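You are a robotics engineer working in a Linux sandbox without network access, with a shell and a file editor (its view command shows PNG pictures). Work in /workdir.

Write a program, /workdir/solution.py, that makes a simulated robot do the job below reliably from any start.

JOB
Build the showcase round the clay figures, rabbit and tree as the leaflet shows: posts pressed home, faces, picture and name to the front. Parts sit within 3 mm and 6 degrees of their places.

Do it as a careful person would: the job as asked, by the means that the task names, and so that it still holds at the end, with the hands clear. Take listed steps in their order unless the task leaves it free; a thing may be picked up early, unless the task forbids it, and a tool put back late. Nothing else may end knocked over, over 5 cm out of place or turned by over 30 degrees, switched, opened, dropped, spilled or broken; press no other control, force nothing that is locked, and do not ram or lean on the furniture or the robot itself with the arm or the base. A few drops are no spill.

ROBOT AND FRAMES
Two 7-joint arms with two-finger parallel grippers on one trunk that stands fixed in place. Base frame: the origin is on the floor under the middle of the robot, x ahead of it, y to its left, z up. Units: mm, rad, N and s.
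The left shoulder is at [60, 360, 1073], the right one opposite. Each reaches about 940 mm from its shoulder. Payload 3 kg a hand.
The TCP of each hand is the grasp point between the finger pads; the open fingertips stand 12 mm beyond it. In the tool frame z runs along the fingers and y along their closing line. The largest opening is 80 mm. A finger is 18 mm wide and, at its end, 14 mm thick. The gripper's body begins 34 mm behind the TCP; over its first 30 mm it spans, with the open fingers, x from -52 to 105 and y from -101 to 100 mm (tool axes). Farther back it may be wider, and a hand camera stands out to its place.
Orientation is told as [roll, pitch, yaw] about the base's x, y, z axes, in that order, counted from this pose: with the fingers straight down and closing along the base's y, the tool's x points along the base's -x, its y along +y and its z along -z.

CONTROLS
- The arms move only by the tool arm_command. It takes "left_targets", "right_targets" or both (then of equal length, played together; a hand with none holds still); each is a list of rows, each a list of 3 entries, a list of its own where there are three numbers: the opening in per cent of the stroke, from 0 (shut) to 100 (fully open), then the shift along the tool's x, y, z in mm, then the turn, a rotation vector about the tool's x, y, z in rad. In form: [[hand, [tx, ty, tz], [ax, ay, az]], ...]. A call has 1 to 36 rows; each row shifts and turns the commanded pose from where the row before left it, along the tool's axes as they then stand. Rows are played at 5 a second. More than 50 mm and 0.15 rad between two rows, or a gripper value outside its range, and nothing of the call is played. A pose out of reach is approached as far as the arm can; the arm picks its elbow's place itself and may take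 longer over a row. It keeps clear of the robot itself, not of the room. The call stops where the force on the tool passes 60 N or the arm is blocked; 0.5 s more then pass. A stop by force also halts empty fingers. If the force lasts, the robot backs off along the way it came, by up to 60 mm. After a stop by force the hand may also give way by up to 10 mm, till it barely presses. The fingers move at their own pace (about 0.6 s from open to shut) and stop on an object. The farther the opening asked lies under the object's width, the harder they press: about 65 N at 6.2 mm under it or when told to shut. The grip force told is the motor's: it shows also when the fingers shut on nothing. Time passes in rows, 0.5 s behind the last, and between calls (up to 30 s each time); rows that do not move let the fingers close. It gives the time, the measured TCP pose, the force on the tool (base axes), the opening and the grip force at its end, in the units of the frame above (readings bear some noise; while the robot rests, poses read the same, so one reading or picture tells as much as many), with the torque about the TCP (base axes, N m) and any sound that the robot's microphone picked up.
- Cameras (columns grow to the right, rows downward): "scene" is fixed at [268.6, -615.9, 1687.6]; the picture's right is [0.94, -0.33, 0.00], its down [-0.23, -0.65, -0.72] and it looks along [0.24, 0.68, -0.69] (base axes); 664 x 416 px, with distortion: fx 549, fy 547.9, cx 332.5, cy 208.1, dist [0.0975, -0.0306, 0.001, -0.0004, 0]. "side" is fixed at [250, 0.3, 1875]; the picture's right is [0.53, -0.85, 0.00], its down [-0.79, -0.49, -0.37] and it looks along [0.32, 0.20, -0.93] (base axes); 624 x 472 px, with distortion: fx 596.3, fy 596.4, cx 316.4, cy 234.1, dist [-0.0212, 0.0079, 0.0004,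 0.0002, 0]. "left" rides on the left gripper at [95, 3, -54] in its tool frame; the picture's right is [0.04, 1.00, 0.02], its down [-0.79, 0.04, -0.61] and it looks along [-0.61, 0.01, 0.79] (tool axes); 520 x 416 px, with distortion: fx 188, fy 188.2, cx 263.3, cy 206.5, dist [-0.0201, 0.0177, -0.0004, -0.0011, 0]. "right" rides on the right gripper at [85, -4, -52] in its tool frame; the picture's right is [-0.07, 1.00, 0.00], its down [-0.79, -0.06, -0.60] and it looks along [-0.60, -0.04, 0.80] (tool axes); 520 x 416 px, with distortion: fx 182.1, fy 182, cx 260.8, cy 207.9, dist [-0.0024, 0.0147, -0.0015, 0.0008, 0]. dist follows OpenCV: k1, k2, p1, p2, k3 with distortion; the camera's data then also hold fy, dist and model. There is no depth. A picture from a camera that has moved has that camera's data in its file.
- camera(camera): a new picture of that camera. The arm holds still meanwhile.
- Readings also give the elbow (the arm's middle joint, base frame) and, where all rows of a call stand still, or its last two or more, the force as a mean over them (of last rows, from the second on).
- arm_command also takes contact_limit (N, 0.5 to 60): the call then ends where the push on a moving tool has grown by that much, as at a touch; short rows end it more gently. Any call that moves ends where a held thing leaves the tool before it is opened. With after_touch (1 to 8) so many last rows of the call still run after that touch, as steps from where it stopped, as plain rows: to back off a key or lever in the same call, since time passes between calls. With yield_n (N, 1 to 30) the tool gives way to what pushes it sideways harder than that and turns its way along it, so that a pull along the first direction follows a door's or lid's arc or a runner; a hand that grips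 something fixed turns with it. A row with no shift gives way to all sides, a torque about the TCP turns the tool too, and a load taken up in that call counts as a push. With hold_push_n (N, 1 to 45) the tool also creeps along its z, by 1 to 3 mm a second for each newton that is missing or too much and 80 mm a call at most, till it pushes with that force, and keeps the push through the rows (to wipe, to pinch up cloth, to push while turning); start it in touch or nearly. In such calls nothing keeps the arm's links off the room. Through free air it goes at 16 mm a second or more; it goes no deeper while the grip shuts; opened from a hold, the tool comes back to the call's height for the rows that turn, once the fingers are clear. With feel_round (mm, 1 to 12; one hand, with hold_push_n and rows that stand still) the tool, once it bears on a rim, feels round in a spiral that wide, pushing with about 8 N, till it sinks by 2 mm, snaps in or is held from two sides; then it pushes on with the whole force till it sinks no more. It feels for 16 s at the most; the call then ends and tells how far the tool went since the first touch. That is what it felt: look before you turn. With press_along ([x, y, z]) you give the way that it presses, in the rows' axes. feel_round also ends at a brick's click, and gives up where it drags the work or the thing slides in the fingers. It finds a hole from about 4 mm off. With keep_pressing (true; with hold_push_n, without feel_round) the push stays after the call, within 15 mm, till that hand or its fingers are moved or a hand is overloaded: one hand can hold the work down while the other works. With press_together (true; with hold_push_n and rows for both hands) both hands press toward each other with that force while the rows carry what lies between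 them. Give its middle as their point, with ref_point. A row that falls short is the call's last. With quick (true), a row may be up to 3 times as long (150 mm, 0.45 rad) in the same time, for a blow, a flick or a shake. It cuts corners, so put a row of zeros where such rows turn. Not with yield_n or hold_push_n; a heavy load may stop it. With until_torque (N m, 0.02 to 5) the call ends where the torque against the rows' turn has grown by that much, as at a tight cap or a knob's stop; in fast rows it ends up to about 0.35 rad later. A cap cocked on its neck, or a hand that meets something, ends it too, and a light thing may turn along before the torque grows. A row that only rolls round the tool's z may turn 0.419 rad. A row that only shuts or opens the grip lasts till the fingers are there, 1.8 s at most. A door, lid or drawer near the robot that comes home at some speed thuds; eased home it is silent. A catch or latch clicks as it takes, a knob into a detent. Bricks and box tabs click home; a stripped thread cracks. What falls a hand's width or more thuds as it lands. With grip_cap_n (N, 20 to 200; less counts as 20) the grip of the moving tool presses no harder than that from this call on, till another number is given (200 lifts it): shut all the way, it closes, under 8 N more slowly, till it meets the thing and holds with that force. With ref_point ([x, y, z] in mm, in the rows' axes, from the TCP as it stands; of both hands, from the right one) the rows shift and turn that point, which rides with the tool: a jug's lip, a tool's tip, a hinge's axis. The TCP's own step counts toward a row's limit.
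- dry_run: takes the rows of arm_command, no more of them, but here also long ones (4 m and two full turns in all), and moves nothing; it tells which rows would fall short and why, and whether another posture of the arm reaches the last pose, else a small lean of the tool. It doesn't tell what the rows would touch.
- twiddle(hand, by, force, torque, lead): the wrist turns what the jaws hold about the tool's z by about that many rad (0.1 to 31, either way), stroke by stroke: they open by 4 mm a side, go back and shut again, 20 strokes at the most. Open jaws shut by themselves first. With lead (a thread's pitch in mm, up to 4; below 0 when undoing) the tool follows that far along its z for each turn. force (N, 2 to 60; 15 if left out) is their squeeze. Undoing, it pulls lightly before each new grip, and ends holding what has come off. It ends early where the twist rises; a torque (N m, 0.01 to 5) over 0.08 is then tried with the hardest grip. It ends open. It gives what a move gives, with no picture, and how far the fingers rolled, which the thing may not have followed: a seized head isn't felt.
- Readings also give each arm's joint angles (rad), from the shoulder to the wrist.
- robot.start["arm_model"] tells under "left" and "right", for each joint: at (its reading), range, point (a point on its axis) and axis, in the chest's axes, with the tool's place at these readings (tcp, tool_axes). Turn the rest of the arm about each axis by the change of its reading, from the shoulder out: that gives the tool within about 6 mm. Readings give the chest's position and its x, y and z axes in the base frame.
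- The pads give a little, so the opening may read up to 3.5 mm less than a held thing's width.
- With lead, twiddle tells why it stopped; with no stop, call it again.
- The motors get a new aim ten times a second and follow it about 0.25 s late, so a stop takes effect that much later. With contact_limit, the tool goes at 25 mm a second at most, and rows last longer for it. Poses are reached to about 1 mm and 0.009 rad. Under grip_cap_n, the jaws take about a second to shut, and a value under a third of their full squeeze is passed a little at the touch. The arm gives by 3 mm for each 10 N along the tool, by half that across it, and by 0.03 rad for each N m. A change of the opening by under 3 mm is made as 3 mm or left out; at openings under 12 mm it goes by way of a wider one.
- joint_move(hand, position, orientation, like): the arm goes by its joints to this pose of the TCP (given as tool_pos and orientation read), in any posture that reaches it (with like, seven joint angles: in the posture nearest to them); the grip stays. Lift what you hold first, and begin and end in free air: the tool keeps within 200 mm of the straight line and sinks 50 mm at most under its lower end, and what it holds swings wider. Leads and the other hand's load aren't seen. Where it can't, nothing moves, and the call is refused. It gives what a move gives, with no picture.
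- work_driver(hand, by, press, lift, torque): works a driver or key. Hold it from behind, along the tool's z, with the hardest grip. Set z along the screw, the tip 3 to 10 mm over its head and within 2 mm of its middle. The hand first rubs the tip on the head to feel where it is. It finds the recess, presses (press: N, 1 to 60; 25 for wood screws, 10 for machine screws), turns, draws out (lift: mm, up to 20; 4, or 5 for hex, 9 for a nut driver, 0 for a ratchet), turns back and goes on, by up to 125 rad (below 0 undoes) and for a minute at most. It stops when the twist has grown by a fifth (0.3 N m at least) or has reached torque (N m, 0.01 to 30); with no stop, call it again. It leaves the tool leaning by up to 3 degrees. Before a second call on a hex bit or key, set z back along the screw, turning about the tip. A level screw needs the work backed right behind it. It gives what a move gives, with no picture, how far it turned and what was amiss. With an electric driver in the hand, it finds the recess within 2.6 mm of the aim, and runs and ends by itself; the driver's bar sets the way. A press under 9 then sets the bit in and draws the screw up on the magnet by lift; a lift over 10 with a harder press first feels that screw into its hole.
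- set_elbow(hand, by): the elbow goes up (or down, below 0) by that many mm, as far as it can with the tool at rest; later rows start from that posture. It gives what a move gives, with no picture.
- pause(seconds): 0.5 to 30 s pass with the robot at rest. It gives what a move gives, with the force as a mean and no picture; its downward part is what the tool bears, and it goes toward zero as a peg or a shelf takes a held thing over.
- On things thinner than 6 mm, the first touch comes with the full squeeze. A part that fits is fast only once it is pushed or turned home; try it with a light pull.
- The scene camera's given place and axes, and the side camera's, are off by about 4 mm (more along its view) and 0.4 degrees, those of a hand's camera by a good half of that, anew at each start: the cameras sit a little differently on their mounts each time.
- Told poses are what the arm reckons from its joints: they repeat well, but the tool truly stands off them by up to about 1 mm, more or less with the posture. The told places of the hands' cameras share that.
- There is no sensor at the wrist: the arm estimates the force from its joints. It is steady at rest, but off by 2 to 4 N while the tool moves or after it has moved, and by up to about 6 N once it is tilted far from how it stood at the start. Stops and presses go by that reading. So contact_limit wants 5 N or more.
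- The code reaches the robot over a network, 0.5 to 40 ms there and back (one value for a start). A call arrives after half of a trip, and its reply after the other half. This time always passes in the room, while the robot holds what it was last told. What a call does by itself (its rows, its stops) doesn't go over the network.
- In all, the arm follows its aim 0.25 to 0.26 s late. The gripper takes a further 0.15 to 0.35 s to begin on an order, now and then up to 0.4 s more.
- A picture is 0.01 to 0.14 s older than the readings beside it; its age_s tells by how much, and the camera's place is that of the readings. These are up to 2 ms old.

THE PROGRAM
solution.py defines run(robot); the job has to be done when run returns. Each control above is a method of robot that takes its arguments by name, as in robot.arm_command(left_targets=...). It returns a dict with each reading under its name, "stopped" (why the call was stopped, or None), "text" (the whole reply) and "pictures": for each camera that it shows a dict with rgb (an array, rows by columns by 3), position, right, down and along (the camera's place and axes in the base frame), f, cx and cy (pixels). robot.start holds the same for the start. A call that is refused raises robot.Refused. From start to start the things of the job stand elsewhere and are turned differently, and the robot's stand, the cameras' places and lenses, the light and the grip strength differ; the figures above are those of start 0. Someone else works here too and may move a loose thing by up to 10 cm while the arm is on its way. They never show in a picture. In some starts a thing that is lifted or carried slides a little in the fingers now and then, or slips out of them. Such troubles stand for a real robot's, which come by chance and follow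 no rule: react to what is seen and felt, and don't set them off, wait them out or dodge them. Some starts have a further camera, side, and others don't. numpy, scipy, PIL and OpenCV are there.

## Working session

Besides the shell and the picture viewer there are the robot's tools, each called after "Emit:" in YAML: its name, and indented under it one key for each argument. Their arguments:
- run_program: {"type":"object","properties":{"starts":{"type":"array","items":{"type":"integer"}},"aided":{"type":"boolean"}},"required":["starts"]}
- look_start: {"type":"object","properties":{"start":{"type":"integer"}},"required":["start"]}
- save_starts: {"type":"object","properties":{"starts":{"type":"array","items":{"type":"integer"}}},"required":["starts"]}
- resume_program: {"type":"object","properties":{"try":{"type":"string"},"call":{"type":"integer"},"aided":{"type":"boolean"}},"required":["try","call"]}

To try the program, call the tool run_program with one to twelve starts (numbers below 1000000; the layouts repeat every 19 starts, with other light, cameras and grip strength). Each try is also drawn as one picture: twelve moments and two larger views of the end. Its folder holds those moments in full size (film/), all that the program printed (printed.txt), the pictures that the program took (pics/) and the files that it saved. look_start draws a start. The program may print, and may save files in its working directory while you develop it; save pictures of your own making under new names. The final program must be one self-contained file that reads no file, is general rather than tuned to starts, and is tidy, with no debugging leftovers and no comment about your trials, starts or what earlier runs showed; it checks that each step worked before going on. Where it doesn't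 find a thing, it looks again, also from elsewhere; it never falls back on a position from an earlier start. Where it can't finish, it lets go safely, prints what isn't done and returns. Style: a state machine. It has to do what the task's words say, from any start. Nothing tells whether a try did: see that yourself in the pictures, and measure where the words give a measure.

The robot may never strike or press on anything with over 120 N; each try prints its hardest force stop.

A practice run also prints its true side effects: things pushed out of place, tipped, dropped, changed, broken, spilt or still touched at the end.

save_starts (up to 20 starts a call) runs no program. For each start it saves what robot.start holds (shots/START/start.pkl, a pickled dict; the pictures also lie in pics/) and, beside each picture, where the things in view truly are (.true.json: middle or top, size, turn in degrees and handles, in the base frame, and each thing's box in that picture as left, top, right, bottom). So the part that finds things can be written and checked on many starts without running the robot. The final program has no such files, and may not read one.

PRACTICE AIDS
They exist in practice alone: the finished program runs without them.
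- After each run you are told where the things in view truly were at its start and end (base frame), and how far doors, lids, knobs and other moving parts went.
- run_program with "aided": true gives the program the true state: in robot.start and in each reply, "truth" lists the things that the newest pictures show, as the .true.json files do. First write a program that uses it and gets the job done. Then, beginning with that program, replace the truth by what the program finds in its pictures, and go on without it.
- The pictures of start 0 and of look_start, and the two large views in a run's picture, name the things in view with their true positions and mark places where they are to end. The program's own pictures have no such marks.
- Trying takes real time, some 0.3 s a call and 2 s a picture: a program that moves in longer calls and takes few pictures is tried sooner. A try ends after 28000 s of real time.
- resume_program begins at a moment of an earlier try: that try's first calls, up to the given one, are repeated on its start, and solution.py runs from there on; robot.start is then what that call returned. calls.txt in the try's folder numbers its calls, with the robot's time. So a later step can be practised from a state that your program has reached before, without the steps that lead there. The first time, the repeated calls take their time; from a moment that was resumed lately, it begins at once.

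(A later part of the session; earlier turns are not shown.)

Emit:
run_program:
  starts: [558,559,560,561,562,563,564,565,566,567]

```text
start 558: the program ran to its end; ended at 991 s after 504 calls; force stops 0; side effects: none; picture: runs/046_start558/film.png
truly, at the start (base frame, mm): pink clay figure middle [643.0, 204.0, 784.0], turned 118.0 degrees; purple clay figure middle [606.0, 128.0, 784.0], turned 30.0 degrees; green clay tree middle [607.0, 82.0, 787.0], turned -47.0 degrees; white clay rabbit middle [762.0, -50.0, 770.0], turned 129.0 degrees; painted blue backdrop middle [816.0, 110.0, 797.0], turned -102.0 degrees; wide clear pane middle [772.0, 119.0, 797.0], turned -102.0 degrees; narrow clear pane middle [727.0, 128.0, 797.0], turned -102.0 degrees; narrow clear pane middle [683.0, 138.0, 797.0], turned -102.0 degrees; showcase lid middle [559.0, -247.0, 767.0], turned -103.0 degrees; gold name plate middle [671.0, -272.0, 760.0], turned 78.0 degrees; grooved corner post middle [745.0, -216.0, 808.0], turned 78.0 degrees; grooved corner post middle [736.0, -261.0, 808.0], turned 78.0 degrees; grooved corner post middle [726.0, -307.0, 808.0], turned 81.0 degrees; grooved corner post middle [716.0, -352.0, 808.0], turned 81.0 degrees; oblong showcase plinth middle [640.0, -54.0, 755.0], turned -102.0 degrees; apple doll arm middle [840.0, 332.0, 753.0], turned -102.0 degrees
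truly, at the end (base frame, mm): pink clay figure middle [653.0, -12.0, 802.0], turned -103.0 degrees; purple clay figure middle [644.0, -54.0, 802.0], turned -103.0 degrees; green clay tree middle [663.0, -104.0, 804.0], turned -3.0 degrees; white clay rabbit middle [620.0, -94.0, 787.0], turned -102.0 degrees; painted blue backdrop middle [700.0, -67.0, 816.0], turned -103.0 degrees; wide clear pane middle [602.0, -44.0, 816.0], turned -102.0 degrees; narrow clear pane middle [634.0, -130.0, 816.0], turned -12.0 degrees; narrow clear pane middle [667.0, 19.0, 816.0], turned -12.0 degrees; showcase lid middle [651.0, -55.0, 880.0], turned -103.0 degrees; gold name plate middle [581.0, -39.0, 773.0], turned -102.0 degrees; grooved corner post middle [717.0, 8.0, 816.0], turned 77.0 degrees; grooved corner post middle [618.0, 30.0, 816.0], turned 78.0 degrees; grooved corner post middle [586.0, -118.0, 816.0], turned 78.0 degrees; grooved corner post middle [684.0, -140.0, 816.0], turned 78.0 degrees; teal t-shirt middle [711.0, -575.0, 754.0], its own corners (two of the hem, then the upper outer ends) [[657.0, -588.0, 735.0], [716.0, -570.0, 734.0], [730.0, -643.0, 733.0], [692.0, -454.0, 734.0]], the middle of its top edge [763.0, -550.0, 734.0], 22% lying open; folded teal t-shirt middle [601.0, -823.0, 763.0], turned -101.0 degrees
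The showcase is built.

start 559: the program ran to its end; ended at 1005 s after 509 calls; force stops 0; side effects: none; picture: runs/046_start559/film.png
truly, at the start (base frame, mm): pink clay figure middle [491.0, 448.0, 792.0], turned -114.0 degrees; purple clay figure middle [519.0, 378.0, 792.0], turned -66.0 degrees; green clay tree middle [513.0, 324.0, 794.0], turned 41.0 degrees; white clay rabbit middle [709.0, 309.0, 778.0], turned 67.0 degrees; painted blue backdrop middle [701.0, 415.0, 804.0], turned -81.0 degrees; wide clear pane middle [662.0, 409.0, 804.0], turned -81.0 degrees; narrow clear pane middle [620.0, 403.0, 804.0], turned -81.0 degrees; narrow clear pane middle [575.0, 396.0, 804.0], turned -81.0 degrees; showcase lid middle [586.0, 3.0, 776.0], turned 115.0 degrees; gold name plate middle [704.0, 28.0, 769.0], turned 99.0 degrees; grooved corner post middle [750.0, 103.0, 814.0], turned 100.0 degrees; grooved corner post middle [757.0, 59.0, 814.0], turned 11.0 degrees; grooved corner post middle [764.0, 16.0, 814.0], turned 99.0 degrees; grooved corner post middle [770.0, -28.0, 814.0], turned 99.0 degrees; oblong showcase plinth middle [603.0, 211.0, 765.0], turned -81.0 degrees; showcase work board middle [632.0, 211.0, 756.0], turned -81.0 degrees
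truly, at the end (base frame, mm): purple clay figure middle [606.0, 211.0, 808.0], turned -82.0 degrees; green clay tree middle [641.0, 173.0, 810.0], turned 69.0 degrees; white clay rabbit middle [597.0, 167.0, 794.0], turned -80.0 degrees; painted blue backdrop middle [661.0, 219.0, 822.0], turned -82.0 degrees; wide clear pane middle [566.0, 204.0, 822.0], turned -82.0 degrees; narrow clear pane middle [623.0, 141.0, 822.0], turned 9.0 degrees; narrow clear pane middle [602.0, 283.0, 822.0], turned 9.0 degrees; showcase lid middle [613.0, 212.0, 883.0], turned -82.0 degrees; gold name plate middle [545.0, 202.0, 781.0], turned -82.0 degrees; grooved corner post middle [650.0, 290.0, 822.0], turned 99.0 degrees; grooved corner post middle [555.0, 276.0, 822.0], turned 9.0 degrees; grooved corner post middle [576.0, 134.0, 822.0], turned -171.0 degrees; grooved corner post middle [671.0, 148.0, 822.0], turned 98.0 degrees; apple doll arm middle [652.0, 641.0, 764.0], turned -81.0 degrees; red hat flower middle [734.0, 603.0, 760.0], turned -81.0 degrees; pink doll bodice middle [653.0, 718.0, 768.0], turned -81.0 degrees
The showcase is built.

start 560: the program ran to its end; ended at 996 s after 515 calls; force stops 0; side effects: none; picture: runs/046_start560/film.png
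truly, at the start (base frame, mm): pink clay figure middle [445.0, 333.0, 788.0], turned 170.0 degrees; purple clay figure middle [451.0, 404.0, 788.0], turned 81.0 degrees; green clay tree middle [483.0, 294.0, 790.0], turned 68.0 degrees; white clay rabbit middle [646.0, 299.0, 774.0], turned 21.0 degrees; painted blue backdrop middle [639.0, 390.0, 799.0], turned -77.0 degrees; wide clear pane middle [598.0, 381.0, 799.0], turned -77.0 degrees; narrow clear pane middle [558.0, 371.0, 799.0], turned -77.0 degrees; narrow clear pane middle [517.0, 362.0, 799.0], turned -77.0 degrees; showcase lid middle [573.0, -10.0, 772.0], turned 10.0 degrees; gold name plate middle [666.0, 17.0, 766.0], turned 103.0 degrees; grooved corner post middle [706.0, 92.0, 809.0], turned 103.0 degrees; grooved corner post middle [715.0, 51.0, 809.0], turned 103.0 degrees; grooved corner post middle [725.0, 10.0, 809.0], turned 111.0 degrees; grooved corner post middle [734.0, -32.0, 809.0], turned 103.0 degrees; apple doll arm middle [571.0, 617.0, 761.0], turned -77.0 degrees; oblong showcase plinth middle [556.0, 186.0, 761.0], turned -77.0 degrees
truly, at the end (base frame, mm): pink clay figure middle [551.0, 226.0, 803.0], turned -79.0 degrees; purple clay figure middle [560.0, 188.0, 803.0], turned -78.0 degrees; green clay tree middle [596.0, 155.0, 805.0], turned 97.0 degrees; white clay rabbit middle [555.0, 145.0, 790.0], turned -78.0 degrees; painted blue backdrop middle [612.0, 201.0, 817.0], turned -77.0 degrees; wide clear pane middle [522.0, 178.0, 817.0], turned -77.0 degrees; narrow clear pane middle [552.0, 257.0, 817.0], turned 13.0 degrees; narrow clear pane middle [583.0, 122.0, 817.0], turned 13.0 degrees; showcase lid middle [566.0, 189.0, 875.0], turned -77.0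 degrees; gold name plate middle [502.0, 174.0, 777.0], turned -77.0 degrees; grooved corner post middle [596.0, 267.0, 817.0], turned 103.0 degrees; grooved corner post middle [506.0, 246.0, 817.0], turned 104.0 degrees; grooved corner post middle [537.0, 111.0, 817.0], turned 103.0 degrees; grooved corner post middle [627.0, 132.0, 817.0], turned 103.0 degrees; apple doll arm middle [571.0, 617.0, 761.0], turned -77.0 degrees; red hat flower middle [656.0, 586.0, 757.0], turned -77.0 degrees
The showcase is built.

start 561: the program ran to its end; ended at 997 s after 507 calls; force stops 0; side effects: none; picture: runs/046_start561/film.png
truly, at the start (base frame, mm): pink clay figure middle [672.0, 56.0, 796.0], turned 91.0 degrees; purple clay figure middle [494.0, 266.0, 796.0], turned 16.0 degrees; green clay tree middle [473.0, 129.0, 798.0], turned 73.0 degrees; white clay rabbit middle [498.0, 185.0, 781.0], turned 118.0 degrees; painted blue backdrop middle [686.0, 199.0, 808.0], turned -91.0 degrees; wide clear pane middle [641.0, 200.0, 808.0], turned -91.0 degrees; narrow clear pane middle [596.0, 200.0, 808.0], turned -91.0 degrees; narrow clear pane middle [551.0, 201.0, 808.0], turned -91.0 degrees; showcase lid middle [514.0, -203.0, 779.0], turned -115.0 degrees; gold name plate middle [619.0, -199.0, 772.0], turned 89.0 degrees; grooved corner post middle [679.0, -130.0, 819.0], turned -176.0 degrees; grooved corner post middle [679.0, -176.0, 819.0], turned 89.0 degrees; grooved corner post middle [678.0, -222.0, 819.0], turned -87.0 degrees; grooved corner post middle [678.0, -268.0, 819.0], turned 89.0 degrees; oblong showcase plinth middle [546.0, 6.0, 767.0], turned -91.0 degrees; red hat flower middle [741.0, 371.0, 762.0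], turned -91.0 degrees
truly, at the end (base frame, mm): pink clay figure middle [550.0, 48.0, 813.0], turned -91.0 degrees; purple clay figure middle [550.0, 6.0, 813.0], turned -90.0 degrees; green clay tree middle [579.0, -38.0, 815.0], turned 122.0 degrees; white clay rabbit middle [534.0, -37.0, 798.0], turned -92.0 degrees; painted blue backdrop middle [608.0, 5.0, 827.0], turned -91.0 degrees; wide clear pane middle [508.0, 7.0, 827.0], turned -91.0 degrees; narrow clear pane middle [558.0, 81.0, 827.0], turned -1.0 degrees; narrow clear pane middle [557.0, -69.0, 827.0], turned -1.0 degrees; showcase lid middle [557.0, 7.0, 890.0], turned -91.0 degrees; gold name plate middle [486.0, 7.0, 784.0], turned -91.0 degrees; grooved corner post middle [609.0, 80.0, 827.0], turned -91.0 degrees; grooved corner post middle [509.0, 82.0, 827.0], turned 89.0 degrees; grooved corner post middle [506.0, -68.0, 827.0], turned -91.0 degrees; grooved corner post middle [606.0, -69.0, 827.0], turned 89.0 degrees; pink doll bodice middle [679.0, 498.0, 769.0], turned -91.0 degrees; round doll plinth middle [724.0, 614.0, 804.0], turned -91.0 degrees
The showcase is built.

start 562: the program ran to its end; ended at 1060 s after 538 calls; force stops 0; side effects: none; picture: runs/046_start562/film.png
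truly, at the start (base frame, mm): pink clay figure middle [829.0, 0.0, 786.0], turned 97.0 degrees; purple clay figure middle [719.0, 171.0, 786.0], turned 73.0 degrees; green clay tree middle [674.0, 76.0, 788.0], turned 172.0 degrees; white clay rabbit middle [700.0, 129.0, 772.0], turned -112.0 degrees; painted blue backdrop middle [831.0, 102.0, 797.0], turned -102.0 degrees; wide clear pane middle [877.0, 92.0, 797.0], turned -102.0 degrees; narrow clear pane middle [789.0, 111.0, 797.0], turned -102.0 degrees; narrow clear pane middle [747.0, 120.0, 797.0], turned -102.0 degrees; showcase lid middle [635.0, -245.0, 769.0], turned 86.0 degrees; gold name plate middle [739.0, -270.0, 763.0], turned 78.0 degrees; grooved corner post middle [809.0, -216.0, 808.0], turned 78.0 degrees; grooved corner post middle [800.0, -259.0, 808.0], turned 78.0 degrees; grooved corner post middle [791.0, -302.0, 808.0], turned 78.0 degrees; grooved corner post middle [781.0, -345.0, 808.0], turned 78.0 degrees; oblong showcase plinth middle [710.0, -63.0, 758.0], turned -102.0 degrees; showcase work board middle [737.0, -74.0, 750.0], turned -102.0 degrees
truly, at the end (base frame, mm): pink clay figure middle [721.0, -24.0, 802.0], turned -103.0 degrees; purple clay figure middle [713.0, -64.0, 802.0], turned -104.0 degrees; green clay tree middle [732.0, -111.0, 804.0], turned -174.0 degrees; white clay rabbit middle [690.0, -102.0, 788.0], turned -99.0 degrees; painted blue backdrop middle [767.0, -76.0, 816.0], turned -102.0 degrees; wide clear pane middle [673.0, -55.0, 816.0], turned -102.0 degrees; narrow clear pane middle [735.0, 5.0, 816.0], turned -12.0 degrees; narrow clear pane middle [705.0, -135.0, 816.0], turned -12.0 degrees; showcase lid middle [720.0, -65.0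, 876.0], turned 78.0 degrees; gold name plate middle [652.0, -50.0, 774.0], turned -102.0 degrees; grooved corner post middle [781.0, -5.0, 816.0], turned 78.0 degrees; grooved corner post middle [688.0, 15.0, 816.0], turned 78.0 degrees; grooved corner post middle [658.0, -125.0, 816.0], turned 78.0 degrees; grooved corner post middle [752.0, -145.0, 816.0], turned 78.0 degrees; teal t-shirt middle [778.0, -584.0, 758.0], its own corners (two of the hem, then the upper outer ends) [[724.0, -596.0, 739.0], [783.0, -579.0, 738.0], [797.0, -651.0, 737.0], [759.0, -462.0, 738.0]], the middle of its top edge [830.0, -559.0, 738.0], 22% lying open; folded teal t-shirt middle [667.0, -831.0, 767.0], turned -101.0 degrees
The showcase is built.

start 563: the program ran to its end; ended at 1065 s after 529 calls; force stops 0; side effects: none; picture: runs/046_start563/film.png
truly, at the start (base frame, mm): pink clay figure middle [821.0, -93.0, 793.0], turned -5.0 degrees; purple clay figure middle [691.0, 47.0, 793.0], turned 172.0 degrees; green clay tree middle [676.0, -13.0, 796.0], turned 155.0 degrees; white clay rabbit middle [672.0, 94.0, 779.0], turned -109.0 degrees; painted blue backdrop middle [822.0, 24.0, 805.0], turned -100.0 degrees; wide clear pane middle [864.0, 17.0, 805.0], turned -100.0 degrees; narrow clear pane middle [779.0, 32.0, 805.0], turned -100.0 degrees; narrow clear pane middle [737.0, 40.0, 805.0], turned -100.0 degrees; showcase lid middle [625.0, -344.0, 777.0], turned -80.0 degrees; gold name plate middle [736.0, -347.0, 771.0], turned 80.0 degrees; grooved corner post middle [804.0, -292.0, 816.0], turned -102.0 degrees; grooved corner post middle [797.0, -335.0, 816.0], turned 80.0 degrees; grooved corner post middle [789.0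, -378.0, 816.0], turned 80.0 degrees; grooved corner post middle [781.0, -421.0, 816.0], turned 80.0 degrees; oblong showcase plinth middle [701.0, -142.0, 766.0], turned -100.0 degrees; showcase work board middle [728.0, -152.0, 758.0], turned -100.0 degrees
truly, at the end (base frame, mm): pink clay figure middle [712.0, -103.0, 810.0], turned -101.0 degrees; purple clay figure middle [705.0, -143.0, 810.0], turned -100.0 degrees; green clay tree middle [726.0, -189.0, 812.0], turned 156.0 degrees; white clay rabbit middle [683.0, -182.0, 796.0], turned -101.0 degrees; painted blue backdrop middle [759.0, -154.0, 823.0], turned -100.0 degrees; wide clear pane middle [665.0, -136.0, 823.0], turned -100.0 degrees; narrow clear pane middle [700.0, -214.0, 823.0], turned -10.0 degrees; narrow clear pane middle [725.0, -74.0, 823.0], turned -10.0 degrees; showcase lid middle [712.0, -144.0, 884.0], turned -100.0 degrees; gold name plate middle [644.0, -131.0, 782.0], turned -100.0 degrees; grooved corner post middle [772.0, -83.0, 823.0], turned -100.0 degrees; grooved corner post middle [678.0, -65.0, 823.0], turned 80.0 degrees; grooved corner post middle [652.0, -206.0, 823.0], turned 80.0 degrees; grooved corner post middle [746.0, -223.0, 823.0], turned 79.0 degrees; teal t-shirt middle [784.0, -661.0, 766.0], its own corners (two of the hem, then the upper outer ends) [[731.0, -675.0, 747.0], [789.0, -656.0, 746.0], [805.0, -728.0, 745.0], [762.0, -540.0, 746.0]], the middle of its top edge [835.0, -635.0, 746.0], 22% lying open; blue doll boot middle [951.0, 550.0, 769.0], turned -88.0 degrees
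Setback: the rabbit seems to have been moved
The showcase is built.

start 564: the program ran to its end; ended at 1033 s after 534 calls; force stops 0; side effects: none; picture: runs/046_start564/film.png
truly, at the start (base frame, mm): pink clay figure middle [516.0, 164.0, 792.0], turned -153.0 degrees; purple clay figure middle [531.0, 224.0, 792.0], turned 125.0 degrees; green clay tree middle [510.0, 109.0, 794.0], turned 138.0 degrees; white clay rabbit middle [680.0, 16.0, 778.0], turned -110.0 degrees; painted blue backdrop middle [709.0, 129.0, 803.0], turned -100.0 degrees; wide clear pane middle [667.0, 137.0, 803.0], turned -100.0 degrees; narrow clear pane middle [626.0, 144.0, 803.0], turned -100.0 degrees; narrow clear pane middle [582.0, 151.0, 803.0], turned -100.0 degrees; showcase lid middle [474.0, -241.0, 776.0], turned -24.0 degrees; gold name plate middle [587.0, -229.0, 770.0], turned 80.0 degrees; grooved corner post middle [654.0, -174.0, 814.0], turned 169.0 degrees; grooved corner post middle [646.0, -217.0, 814.0], turned 80.0 degrees; grooved corner post middle [639.0, -259.0, 814.0], turned 80.0 degrees; grooved corner post middle [632.0, -301.0, 814.0], turned -9.0 degrees; red hat flower middle [799.0, 303.0, 761.0], turned -100.0 degrees; apple doll arm middle [734.0, 364.0, 765.0], turned -100.0 degrees
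truly, at the end (base frame, mm): pink clay figure middle [561.0, 8.0, 808.0], turned -100.0 degrees; purple clay figure middle [555.0, -29.0, 808.0], turned -99.0 degrees; green clay tree middle [575.0, -75.0, 810.0], turned -162.0 degrees; white clay rabbit middle [533.0, -68.0, 794.0], turned -101.0 degrees; painted blue backdrop middle [607.0, -40.0, 821.0], turned -100.0 degrees; wide clear pane middle [515.0, -23.0, 821.0], turned -100.0 degrees; narrow clear pane middle [549.0, -101.0, 821.0], turned -10.0 degrees; narrow clear pane middle [574.0, 38.0, 821.0], turned -9.0 degrees; showcase lid middle [562.0, -32.0, 881.0], turned -100.0 degrees; gold name plate middle [495.0, -19.0, 781.0], turned -100.0 degrees; grooved corner post middle [619.0, 30.0, 821.0], turned 170.0 degrees; grooved corner post middle [527.0, 46.0, 821.0], turned 80.0 degrees; grooved corner post middle [503.0, -93.0, 821.0], turned 80.0 degrees; grooved corner post middle [596.0, -108.0, 821.0], turned -10.0 degrees; teal t-shirt middle [638.0, -546.0, 765.0], its own corners (two of the hem, then the upper outer ends) [[585.0, -560.0, 747.0], [643.0, -541.0, 745.0], [660.0, -612.0, 745.0], [615.0, -425.0, 745.0]], the middle of its top edge [689.0, -519.0, 745.0], 22% lying open; pink doll bodice middle [759.0, 437.0, 769.0], turned -100.0 degrees
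Setback: the right arm did not get there (it fell short)
The showcase is built.

start 565: the program ran to its end; ended at 985 s after 504 calls; force stops 0; side effects: none; picture: runs/046_start565/film.png
truly, at the start (base frame, mm): pink clay figure middle [720.0, -14.0, 803.0], turned -40.0 degrees; purple clay figure middle [556.0, 212.0, 803.0], turned 95.0 degrees; green clay tree middle [529.0, 114.0, 805.0], turned 92.0 degrees; white clay rabbit middle [531.0, 162.0, 788.0], turned -108.0 degrees; painted blue backdrop middle [735.0, 110.0, 815.0], turned -104.0 degrees; wide clear pane middle [690.0, 122.0, 815.0], turned -104.0 degrees; narrow clear pane middle [646.0, 133.0, 815.0], turned -104.0 degrees; narrow clear pane middle [601.0, 144.0, 815.0], turned -104.0 degrees; showcase lid middle [459.0, -267.0, 785.0], turned 99.0 degrees; gold name plate middle [571.0, -270.0, 778.0], turned 76.0 degrees; grooved corner post middle [648.0, -216.0, 826.0], turned 161.0 degrees; grooved corner post middle [637.0, -261.0, 826.0], turned 76.0 degrees; grooved corner post middle [625.0, -307.0, 826.0], turned -12.0 degrees; grooved corner post middle [614.0, -353.0, 826.0], turned -104.0 degrees; oblong showcase plinth middle [549.0, -48.0, 773.0], turned -104.0 degrees; showcase work board middle [577.0, -61.0, 764.0], turned -104.0 degrees
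truly, at the end (base frame, mm): pink clay figure middle [563.0, -7.0, 820.0], turned -105.0 degrees; purple clay figure middle [552.0, -49.0, 820.0], turned -105.0 degrees; painted blue backdrop middle [609.0, -63.0, 835.0], turned -105.0 degrees; wide clear pane middle [510.0, -37.0, 835.0], turned -105.0 degrees; narrow clear pane middle [578.0, 23.0, 835.0], turned -15.0 degrees; showcase lid middle [559.0, -50.0, 900.0], turned -105.0 degrees; gold name plate middle [488.0, -32.0, 791.0], turned -105.0 degrees; grooved corner post middle [628.0, 11.0, 835.0], turned 165.0 degrees; grooved corner post middle [530.0, 37.0, 835.0], turned 75.0 degrees; grooved corner post middle [490.0, -112.0, 835.0], turned -15.0 degrees; grooved corner post middle [589.0, -138.0, 835.0], turned -105.0 degrees; teal t-shirt middle [598.0, -572.0, 772.0], its own corners (two of the hem, then the upper outer ends) [[544.0, -582.0, 753.0], [603.0, -567.0, 751.0], [614.0, -640.0, 751.0], [584.0, -449.0, 751.0]], the middle of its top edge [651.0, -549.0, 752.0], 22% lying open; pink doll bodice middle [798.0, 400.0, 774.0], turned -104.0 degrees; blue doll boot middle [849.0, 621.0, 774.0], turned -92.0 degrees; round doll plinth middle [867.0, 500.0, 808.0], turned -104.0 degrees; folded teal t-shirt middle [477.0, -814.0, 781.0], turned -103.0 degrees
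The showcase is built.

start 566: the program ran to its end; ended at 978 s after 506 calls; force stops 0; side effects: none; picture: runs/046_start566/film.png
truly, at the start (base frame, mm): pink clay figure middle [508.0, 121.0, 785.0], turned 100.0 degrees; purple clay figure middle [675.0, -19.0, 785.0], turned 125.0 degrees; green clay tree middle [519.0, 51.0, 787.0], turned -171.0 degrees; white clay rabbit middle [519.0, 181.0, 770.0], turned 150.0 degrees; painted blue backdrop middle [713.0, 92.0, 798.0], turned -93.0 degrees; wide clear pane middle [667.0, 94.0, 798.0], turned -93.0 degrees; narrow clear pane middle [621.0, 97.0, 798.0], turned -93.0 degrees; narrow clear pane middle [575.0, 99.0, 798.0], turned -93.0 degrees; showcase lid middle [533.0, -305.0, 768.0], turned -80.0 degrees; gold name plate middle [627.0, -314.0, 761.0], turned 87.0 degrees; grooved corner post middle [692.0, -245.0, 809.0], turned -91.0 degrees; grooved corner post middle [689.0, -292.0, 809.0], turned -1.0 degrees; grooved corner post middle [687.0, -339.0, 809.0], turned 87.0 degrees; grooved corner post middle [684.0, -386.0, 809.0], turned 87.0 degrees; oblong showcase plinth middle [561.0, -100.0, 756.0], turned -93.0 degrees; showcase work board middle [592.0, -107.0, 747.0], turned -93.0 degrees
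truly, at the end (base frame, mm): pink clay figure middle [567.0, -58.0, 803.0], turned -93.0 degrees; purple clay figure middle [565.0, -100.0, 803.0], turned -93.0 degrees; green clay tree middle [593.0, -147.0, 805.0], turned -126.0 degrees; white clay rabbit middle [547.0, -145.0, 787.0], turned -93.0 degrees; painted blue backdrop middle [624.0, -104.0, 817.0], turned -93.0 degrees; wide clear pane middle [522.0, -98.0, 817.0], turned -93.0 degrees; narrow clear pane middle [577.0, -24.0, 817.0], turned -3.0 degrees; narrow clear pane middle [569.0, -178.0, 817.0], turned -3.0 degrees; showcase lid middle [573.0, -100.0, 882.0], turned -93.0 degrees; gold name plate middle [499.0, -96.0, 773.0], turned -93.0 degrees; grooved corner post middle [628.0, -27.0, 817.0], turned -93.0 degrees; grooved corner post middle [526.0, -21.0, 817.0], turned -3.0 degrees; grooved corner post middle [518.0, -175.0, 817.0], turned 87.0 degrees; grooved corner post middle [620.0, -180.0, 817.0], turned 87.0 degrees; teal t-shirt middle [712.0, -604.0, 754.0], its own corners (two of the hem, then the upper outer ends) [[660.0, -624.0, 735.0], [716.0, -598.0, 734.0], [741.0, -667.0, 733.0], [674.0, -487.0, 734.0]], the middle of its top edge [759.0, -571.0, 734.0], 22% lying open; blue doll boot middle [722.0, 619.0, 757.0], turned -81.0 degrees
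The showcase is built.

start 567: the program ran to its end; ended at 972 s after 503 calls; force stops 0; side effects: none; picture: runs/046_start567/film.png
truly, at the start (base frame, mm): pink clay figure middle [549.0, 244.0, 802.0], turned -178.0 degrees; purple clay figure middle [752.0, 138.0, 802.0], turned -69.0 degrees; green clay tree middle [546.0, 192.0, 805.0], turned 47.0 degrees; white clay rabbit middle [554.0, 287.0, 787.0], turned 156.0 degrees; painted blue backdrop middle [755.0, 261.0, 815.0], turned -86.0 degrees; wide clear pane middle [709.0, 258.0, 815.0], turned -86.0 degrees; narrow clear pane middle [663.0, 255.0, 815.0], turned -86.0 degrees; narrow clear pane middle [617.0, 252.0, 815.0], turned -86.0 degrees; showcase lid middle [595.0, -157.0, 785.0], turned 95.0 degrees; gold name plate middle [702.0, -146.0, 775.0], turned 90.0 degrees; grooved corner post middle [776.0, -76.0, 826.0], turned 99.0 degrees; grooved corner post middle [779.0, -123.0, 826.0], turned -91.0 degrees; grooved corner post middle [782.0, -170.0, 826.0], turned 10.0 degrees; grooved corner post middle [785.0, -217.0, 826.0], turned 94.0 degrees; oblong showcase plinth middle [628.0, 52.0, 773.0], turned -86.0 degrees; apple doll arm middle [717.0, 480.0, 770.0], turned -86.0 degrees
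truly, at the end (base frame, mm): pink clay figure middle [629.0, 96.0, 820.0], turned -86.0 degrees; purple clay figure middle [631.0, 53.0, 820.0], turned -86.0 degrees; green clay tree middle [664.0, 9.0, 822.0], turned 107.0 degrees; white clay rabbit middle [617.0, 7.0, 804.0], turned -86.0 degrees; painted blue backdrop middle [690.0, 56.0, 834.0], turned -87.0 degrees; wide clear pane middle [588.0, 51.0, 834.0], turned -87.0 degrees; narrow clear pane middle [635.0, 130.0, 834.0], turned 3.0 degrees; narrow clear pane middle [644.0, -23.0, 834.0], turned 3.0 degrees; showcase lid middle [639.0, 54.0, 899.0], turned 93.0 degrees; gold name plate middle [565.0, 49.0, 790.0], turned -87.0 degrees; grooved corner post middle [685.0, 133.0, 834.0], turned 93.0 degrees; grooved corner post middle [583.0, 127.0, 834.0], turned -87.0 degrees; grooved corner post middle [592.0, -26.0, 834.0], turned 4.0 degrees; grooved corner post middle [694.0, -20.0, 834.0], turned 93.0 degrees; pink doll bodice middle [724.0, 555.0, 774.0], turned -86.0 degrees; apple doll arm middle [717.0, 480.0, 770.0], turned -86.0 degrees
The showcase is built.
```

```bash
cd /workdir; cat > dev/j046.txt <<'E'
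558: pink [653,-12,802] -103; purple [644,-54,802] -103; tree [663,-104,804] -3; rabbit [620,-94,787] -102; backdrop [700,-67,816] -103; wide [602,-44,816] -102; narrow [634,-130,816] -12; narrow [667,19,816] -12; lid [651,-55,880] -103; plate [581,-39,773] -102; post [717,8,816] 77; post [618,30,816] 78; post [586,-118,816] 78; post [684,-140,816] 78
559: purple [606,211,808] -82; tree [641,173,810] 69; rabbit [597,167,794] -80; backdrop [661,219,822] -82; wide [566,204,822] -82; narrow [623,141,822] 9; narrow [602,283,822] 9; lid [613,212,883] -82; plate [545,202,781] -82; post [650,290,822] 99; post [555,276,822] 9; post [576,134,822] -171; post [671,148,822] 98
560: pink [551,226,803] -79; purple [560,188,803] -78; tree [596,155,805] 97; rabbit [555,145,790] -78; backdrop [612,201,817] -77; wide [522,178,817] -77; narrow [552,257,817] 13; narrow [583,122,817] 13; lid [566,189,875] -77; plate [502,174,777] -77; post [596,267,817] 103; post [506,246,817] 104; post [537,111,817] 103; post [627,132,817] 103
561: pink [550,48,813] -91; purple [550,6,813] -90; tree [579,-38,815] 122; rabbit [534,-37,798] -92; backdrop [608,5,827] -91; wide [508,7,827] -91; narrow [558,81,827] -1; narrow [557,-69,827] -1; lid [557,7,890] -91; plate [486,7,784] -91; post [609,80,827] -91; post [509,82,827] 89; post [506,-68,827] -91; post [606,-69,827] 89
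562: pink [721,-24,802] -103; purple [713,-64,802] -104; tree [732,-111,804] -174; rabbit [690,-102,788] -99; backdrop [767,-76,816] -102; wide [673,-55,816] -102; narrow [735,5,816] -12; narrow [705,-135,816] -12; lid [720,-65,876] 78; plate [652,-50,774] -102; post [781,-5,816] 78; post [688,15,816] 78; post [658,-125,816] 78; post [752,-145,816] 78
563: pink [712,-103,810] -101; purple [705,-143,810] -100; tree [726,-189,812] 156; rabbit [683,-182,796] -101; backdrop [759,-154,823] -100; wide [665,-136,823] -100; narrow [700,-214,823] -10; narrow [725,-74,823] -10; lid [712,-144,884] -100; plate [644,-131,782] -100; post [772,-83,823] -100; post [678,-65,823] 80; post [652,-206,823] 80; post [746,-223,823] 79
564: pink [561,8,808] -100; purple [555,-29,808] -99; tree [575,-75,810] -162; rabbit [533,-68,794] -101; backdrop [607,-40,821] -100; wide [515,-23,821] -100; narrow [549,-101,821] -10; narrow [574,38,821] -9; lid [562,-32,881] -100; plate [495,-19,781] -100; post [619,30,821] 170; post [527,46,821] 80; post [503,-93,821] 80; post [596,-108,821] -10
565: pink [563,-7,820] -105; purple [552,-49,820] -105; backdrop [609,-63,835] -105; wide [510,-37,835] -105; narrow [578,23,835] -15; lid [559,-50,900] -105; plate [488,-32,791] -105; post [628,11,835] 165; post [530,37,835] 75; post [490,-112,835] -15; post [589,-138,835] -105
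566: pink [567,-58,803] -93; purple [565,-100,803] -93; tree [593,-147,805] -126; rabbit [547,-145,787] -93; backdrop [624,-104,817] -93; wide [522,-98,817] -93; narrow [577,-24,817] -3; narrow [569,-178,817] -3; lid [573,-100,882] -93; plate [499,-96,773] -93; post [628,-27,817] -93; post [526,-21,817] -3; post [518,-175,817] 87; post [620,-180,817] 87
567: pink [629,96,820] -86; purple [631,53,820] -86; tree [664,9,822] 107; rabbit [617,7,804] -86; backdrop [690,56,834] -87; wide [588,51,834] -87; narrow [635,130,834] 3; narrow [644,-23,834] 3; lid [639,54,899] 93; plate [565,49,790] -87; post [685,133,834] 93; post [583,127,834] -87; post [592,-26,834] 4; post [694,-20,834] 93
E
python3 dev/judge.py dev/j046.txt
python3 - <<'E'
import glob,json,numpy as np,cv2
C={558:(651,-55,816),559:(613,212,822),560:(566,189,817),561:(557,7,827),562:(720,-65,816),563:(712,-144,823),564:(562,-32,821),565:(559,-50,835),566:(573,-100,817),567:(639,54,834)}
tiles=[]
def crop(f,P,tag):
    J=json.load(open(f[:-4]+'.json')); I=cv2.imread(f); d=P-np.array(J['position']); z=d@J['along']
    u=J['cx']+J['f']*(d@J['right'])/z; v=J['cy']+J['f']*(d@J['down'])/z; k=160/(J['f']*125/z)
    T=cv2.warpAffine(I,np.array([[-k,0,160+k*u],[0,-k,160+k*v]]),(320,320),flags=cv2.INTER_CUBIC)
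    T=np.clip(T*1.4,0,255).astype(np.uint8); cv2.putText(T,tag,(3,14),0,0.5,(0,255,255),1); return T
for s,P in C.items():
    F=sorted(glob.glob(f'runs/046_start{s}/pics/*.png'),key=lambda f:int(f.split('/')[-1].split('_')[0]))
    tiles.append(crop(F[-3],np.array(P)+(-45,0,0),str(s)))
    if s==565: extra=[crop(F[i],np.array(P)+(-35,-20,0),'565') for i in (-2,-1)]
tiles+=extra
cv2.imwrite('v/end046.png',np.vstack([np.hstack(tiles[i:i+4]) for i in range(0,12,4)]))
E
cat src/*.py | cmp - solution.py && cmp solution.py runs/046_start567/solution.py && echo same; grep -n "open(\|pickle\|truth\|imwrite\|print(" solution.py; sed -n 1,13p solution.py
```

```text
558 k 1.010 pink 0.5/-14/-1 purple 1.0/-14/-1 tree 0.9/-12/- rabbit 1.2/-29/+0 backdrop 1.2/+0/-1 wide 0.1/+0/+0 narrow 1.4/+0/+0 narrow 0.6/+0/+0 lid 0.2/+63/-1 plate 0.8/-43/+0 post 0.1/+0/-1 post 0.3/+0/+0 post 0.4/+0/+0 post 0.3/+0/+0
559 k 0.958 purple 0.6/-15/-0 tree 1.1/-13/- rabbit 0.4/-29/+2 backdrop 0.6/+0/-0 wide 1.1/+0/-0 narrow 0.5/+0/+1 narrow 0.5/+0/+1 lid 0.0/+64/-0 plate 0.2/-43/-0 post 0.1/+0/+1 post 0.1/+0/+1 post 0.1/+0/+1 post 0.1/+0/-0
560 k 0.924 pink 1.0/-15/-2 purple 1.0/-15/-1 tree 1.2/-13/- rabbit 0.4/-29/-1 backdrop 1.7/+0/+0 wide 0.8/+0/+0 narrow 1.2/+0/+0 narrow 1.0/+0/+0 lid 0.5/+63/+0 plate 0.3/-43/+0 post 0.1/+0/+0 post 0.1/+0/+1 post 0.1/+0/+0 post 0.1/+0/+0
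561 k 0.998 pink 0.4/-14/+0 purple 0.6/-14/+1 tree 0.4/-12/- rabbit 0.3/-29/-1 backdrop 0.7/+0/+0 wide 0.4/+0/+0 narrow 0.9/+0/+0 narrow 1.0/+0/+0 lid 0.9/+63/+0 plate 0.7/-43/+0 post 0.3/+0/+0 post 0.0/+0/+0 post 0.4/+0/+0 post 0.5/+0/+0
562 k 0.955 pink 0.5/-15/-1 purple 0.9/-15/-2 tree 0.7/-13/- rabbit 0.6/-29/+3 backdrop 1.2/+0/-0 wide 0.1/+0/-0 narrow 0.4/+0/-0 narrow 0.1/+0/-0 lid 0.3/+63/-0 plate 0.9/-44/-0 post 0.3/+0/-0 post 0.1/+0/-0 post 0.3/+0/-0 post 0.4/+0/-0
563 k 0.954 pink 0.5/-14/-0 purple 0.5/-14/+1 tree 1.1/-12/- rabbit 0.5/-28/-0 backdrop 1.1/+0/+1 wide 0.5/+0/+1 narrow 1.2/+0/+1 narrow 0.1/+0/+1 lid 0.3/+64/+1 plate 0.9/-43/+1 post 0.4/+0/+1 post 0.3/+0/+1 post 0.1/+0/+1 post 0.3/+0/-0
564 k 0.937 pink 1.0/-14/-0 purple 1.5/-14/+1 tree 0.4/-12/- rabbit 0.3/-29/-1 backdrop 1.0/+0/-0 wide 0.4/+0/-0 narrow 0.7/+0/-0 narrow 1.0/+0/+1 lid 1.1/+64/-0 plate 1.0/-43/-0 post 0.3/+0/-0 post 0.3/+0/-0 post 0.4/+0/-0 post 0.4/+0/-0
565 k 1.025 pink 0.7/-15/-0 purple 0.9/-15/-0 backdrop 0.7/+0/-0 wide 0.5/+0/-0 narrow 1.2/+0/-0 lid 0.6/+63/-0 plate 0.4/-43/-0 post 0.6/+0/-0 post 0.6/+0/-0 post 0.3/+0/-0 post 0.1/+0/-0
566 k 1.024 pink 0.6/-14/+0 purple 0.4/-14/+0 tree 0.1/-12/- rabbit 0.5/-29/+0 backdrop 0.6/+0/+0 wide 0.1/+0/+0 narrow 0.1/+0/+0 narrow 0.6/+0/+0 lid 0.8/+63/+0 plate 1.0/-43/+0 post 0.3/+0/+0 post 0.4/+0/+0 post 0.3/+0/+0 post 0.1/+0/+0
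567 k 1.022 pink 1.2/-14/+1 purple 0.7/-14/+1 tree 1.0/-12/- rabbit 0.7/-29/+1 backdrop 0.7/+0/-0 wide 0.7/+0/-0 narrow 1.0/+0/-0 narrow 1.0/+0/-0 lid 0.7/+64/-0 plate 0.2/-43/-0 post 0.0/+0/-0 post 0.0/+0/-0 post 0.0/+0/+1 post 0.0/+0/-0
same
1746:    def in_the_open(self, part, stances):
1770:            goals += [(12, stand) for stand in self.in_the_open(part, part.stands())]
1771:            beds = [(20 + 2 * drop, bed.shifted(drop * UP)) for bed in self.in_the_open(part, part.beds()) for drop in (0, 5)]
1816:                print(f"Setback: {trouble}")
1820:        print(f"Not done: {', '.join(missing)}" if missing else "The showcase is built.")
"""Builds the showcase round the clay figures in the leaflet's order, guided by the hands' cameras and by touch."""

import copy
import functools
import heapq
import itertools
import math
from collections import namedtuple

import cv2
import numpy as np
from scipy import ndimage
```

View /workdir/v/end046.png

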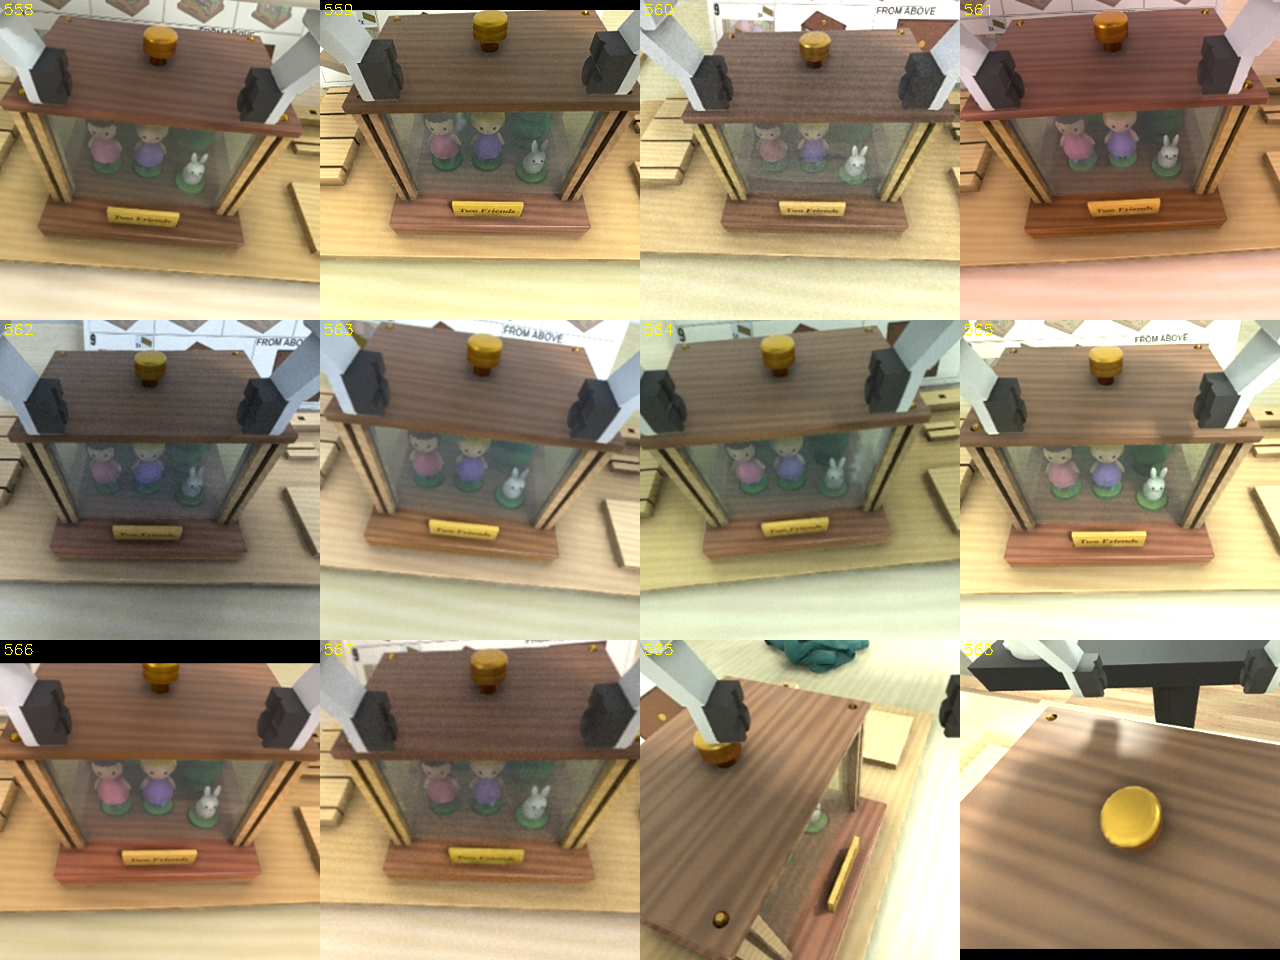

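View /workdir/runs/046_start565/film.png

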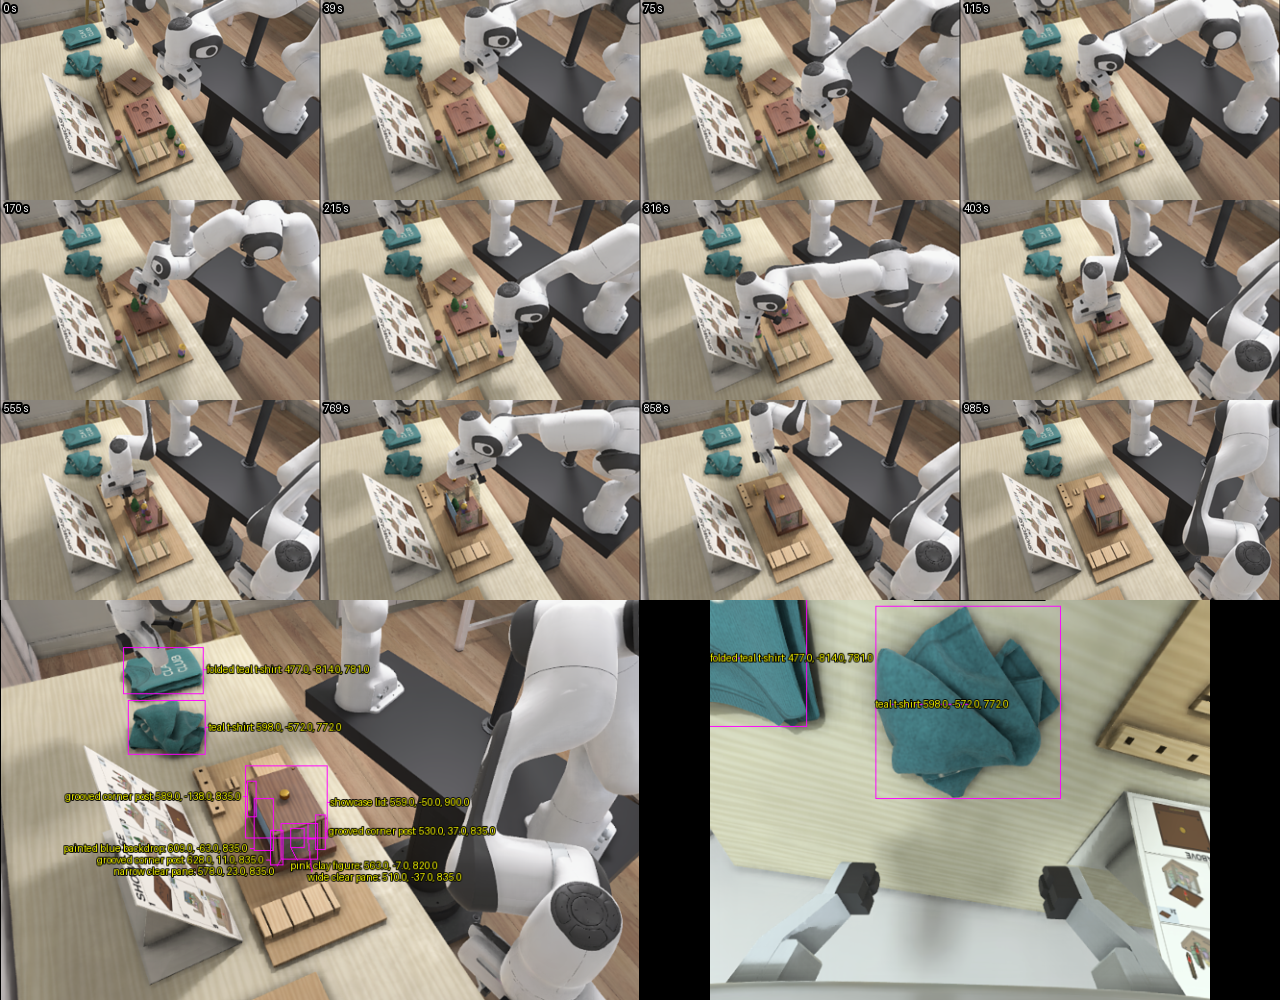

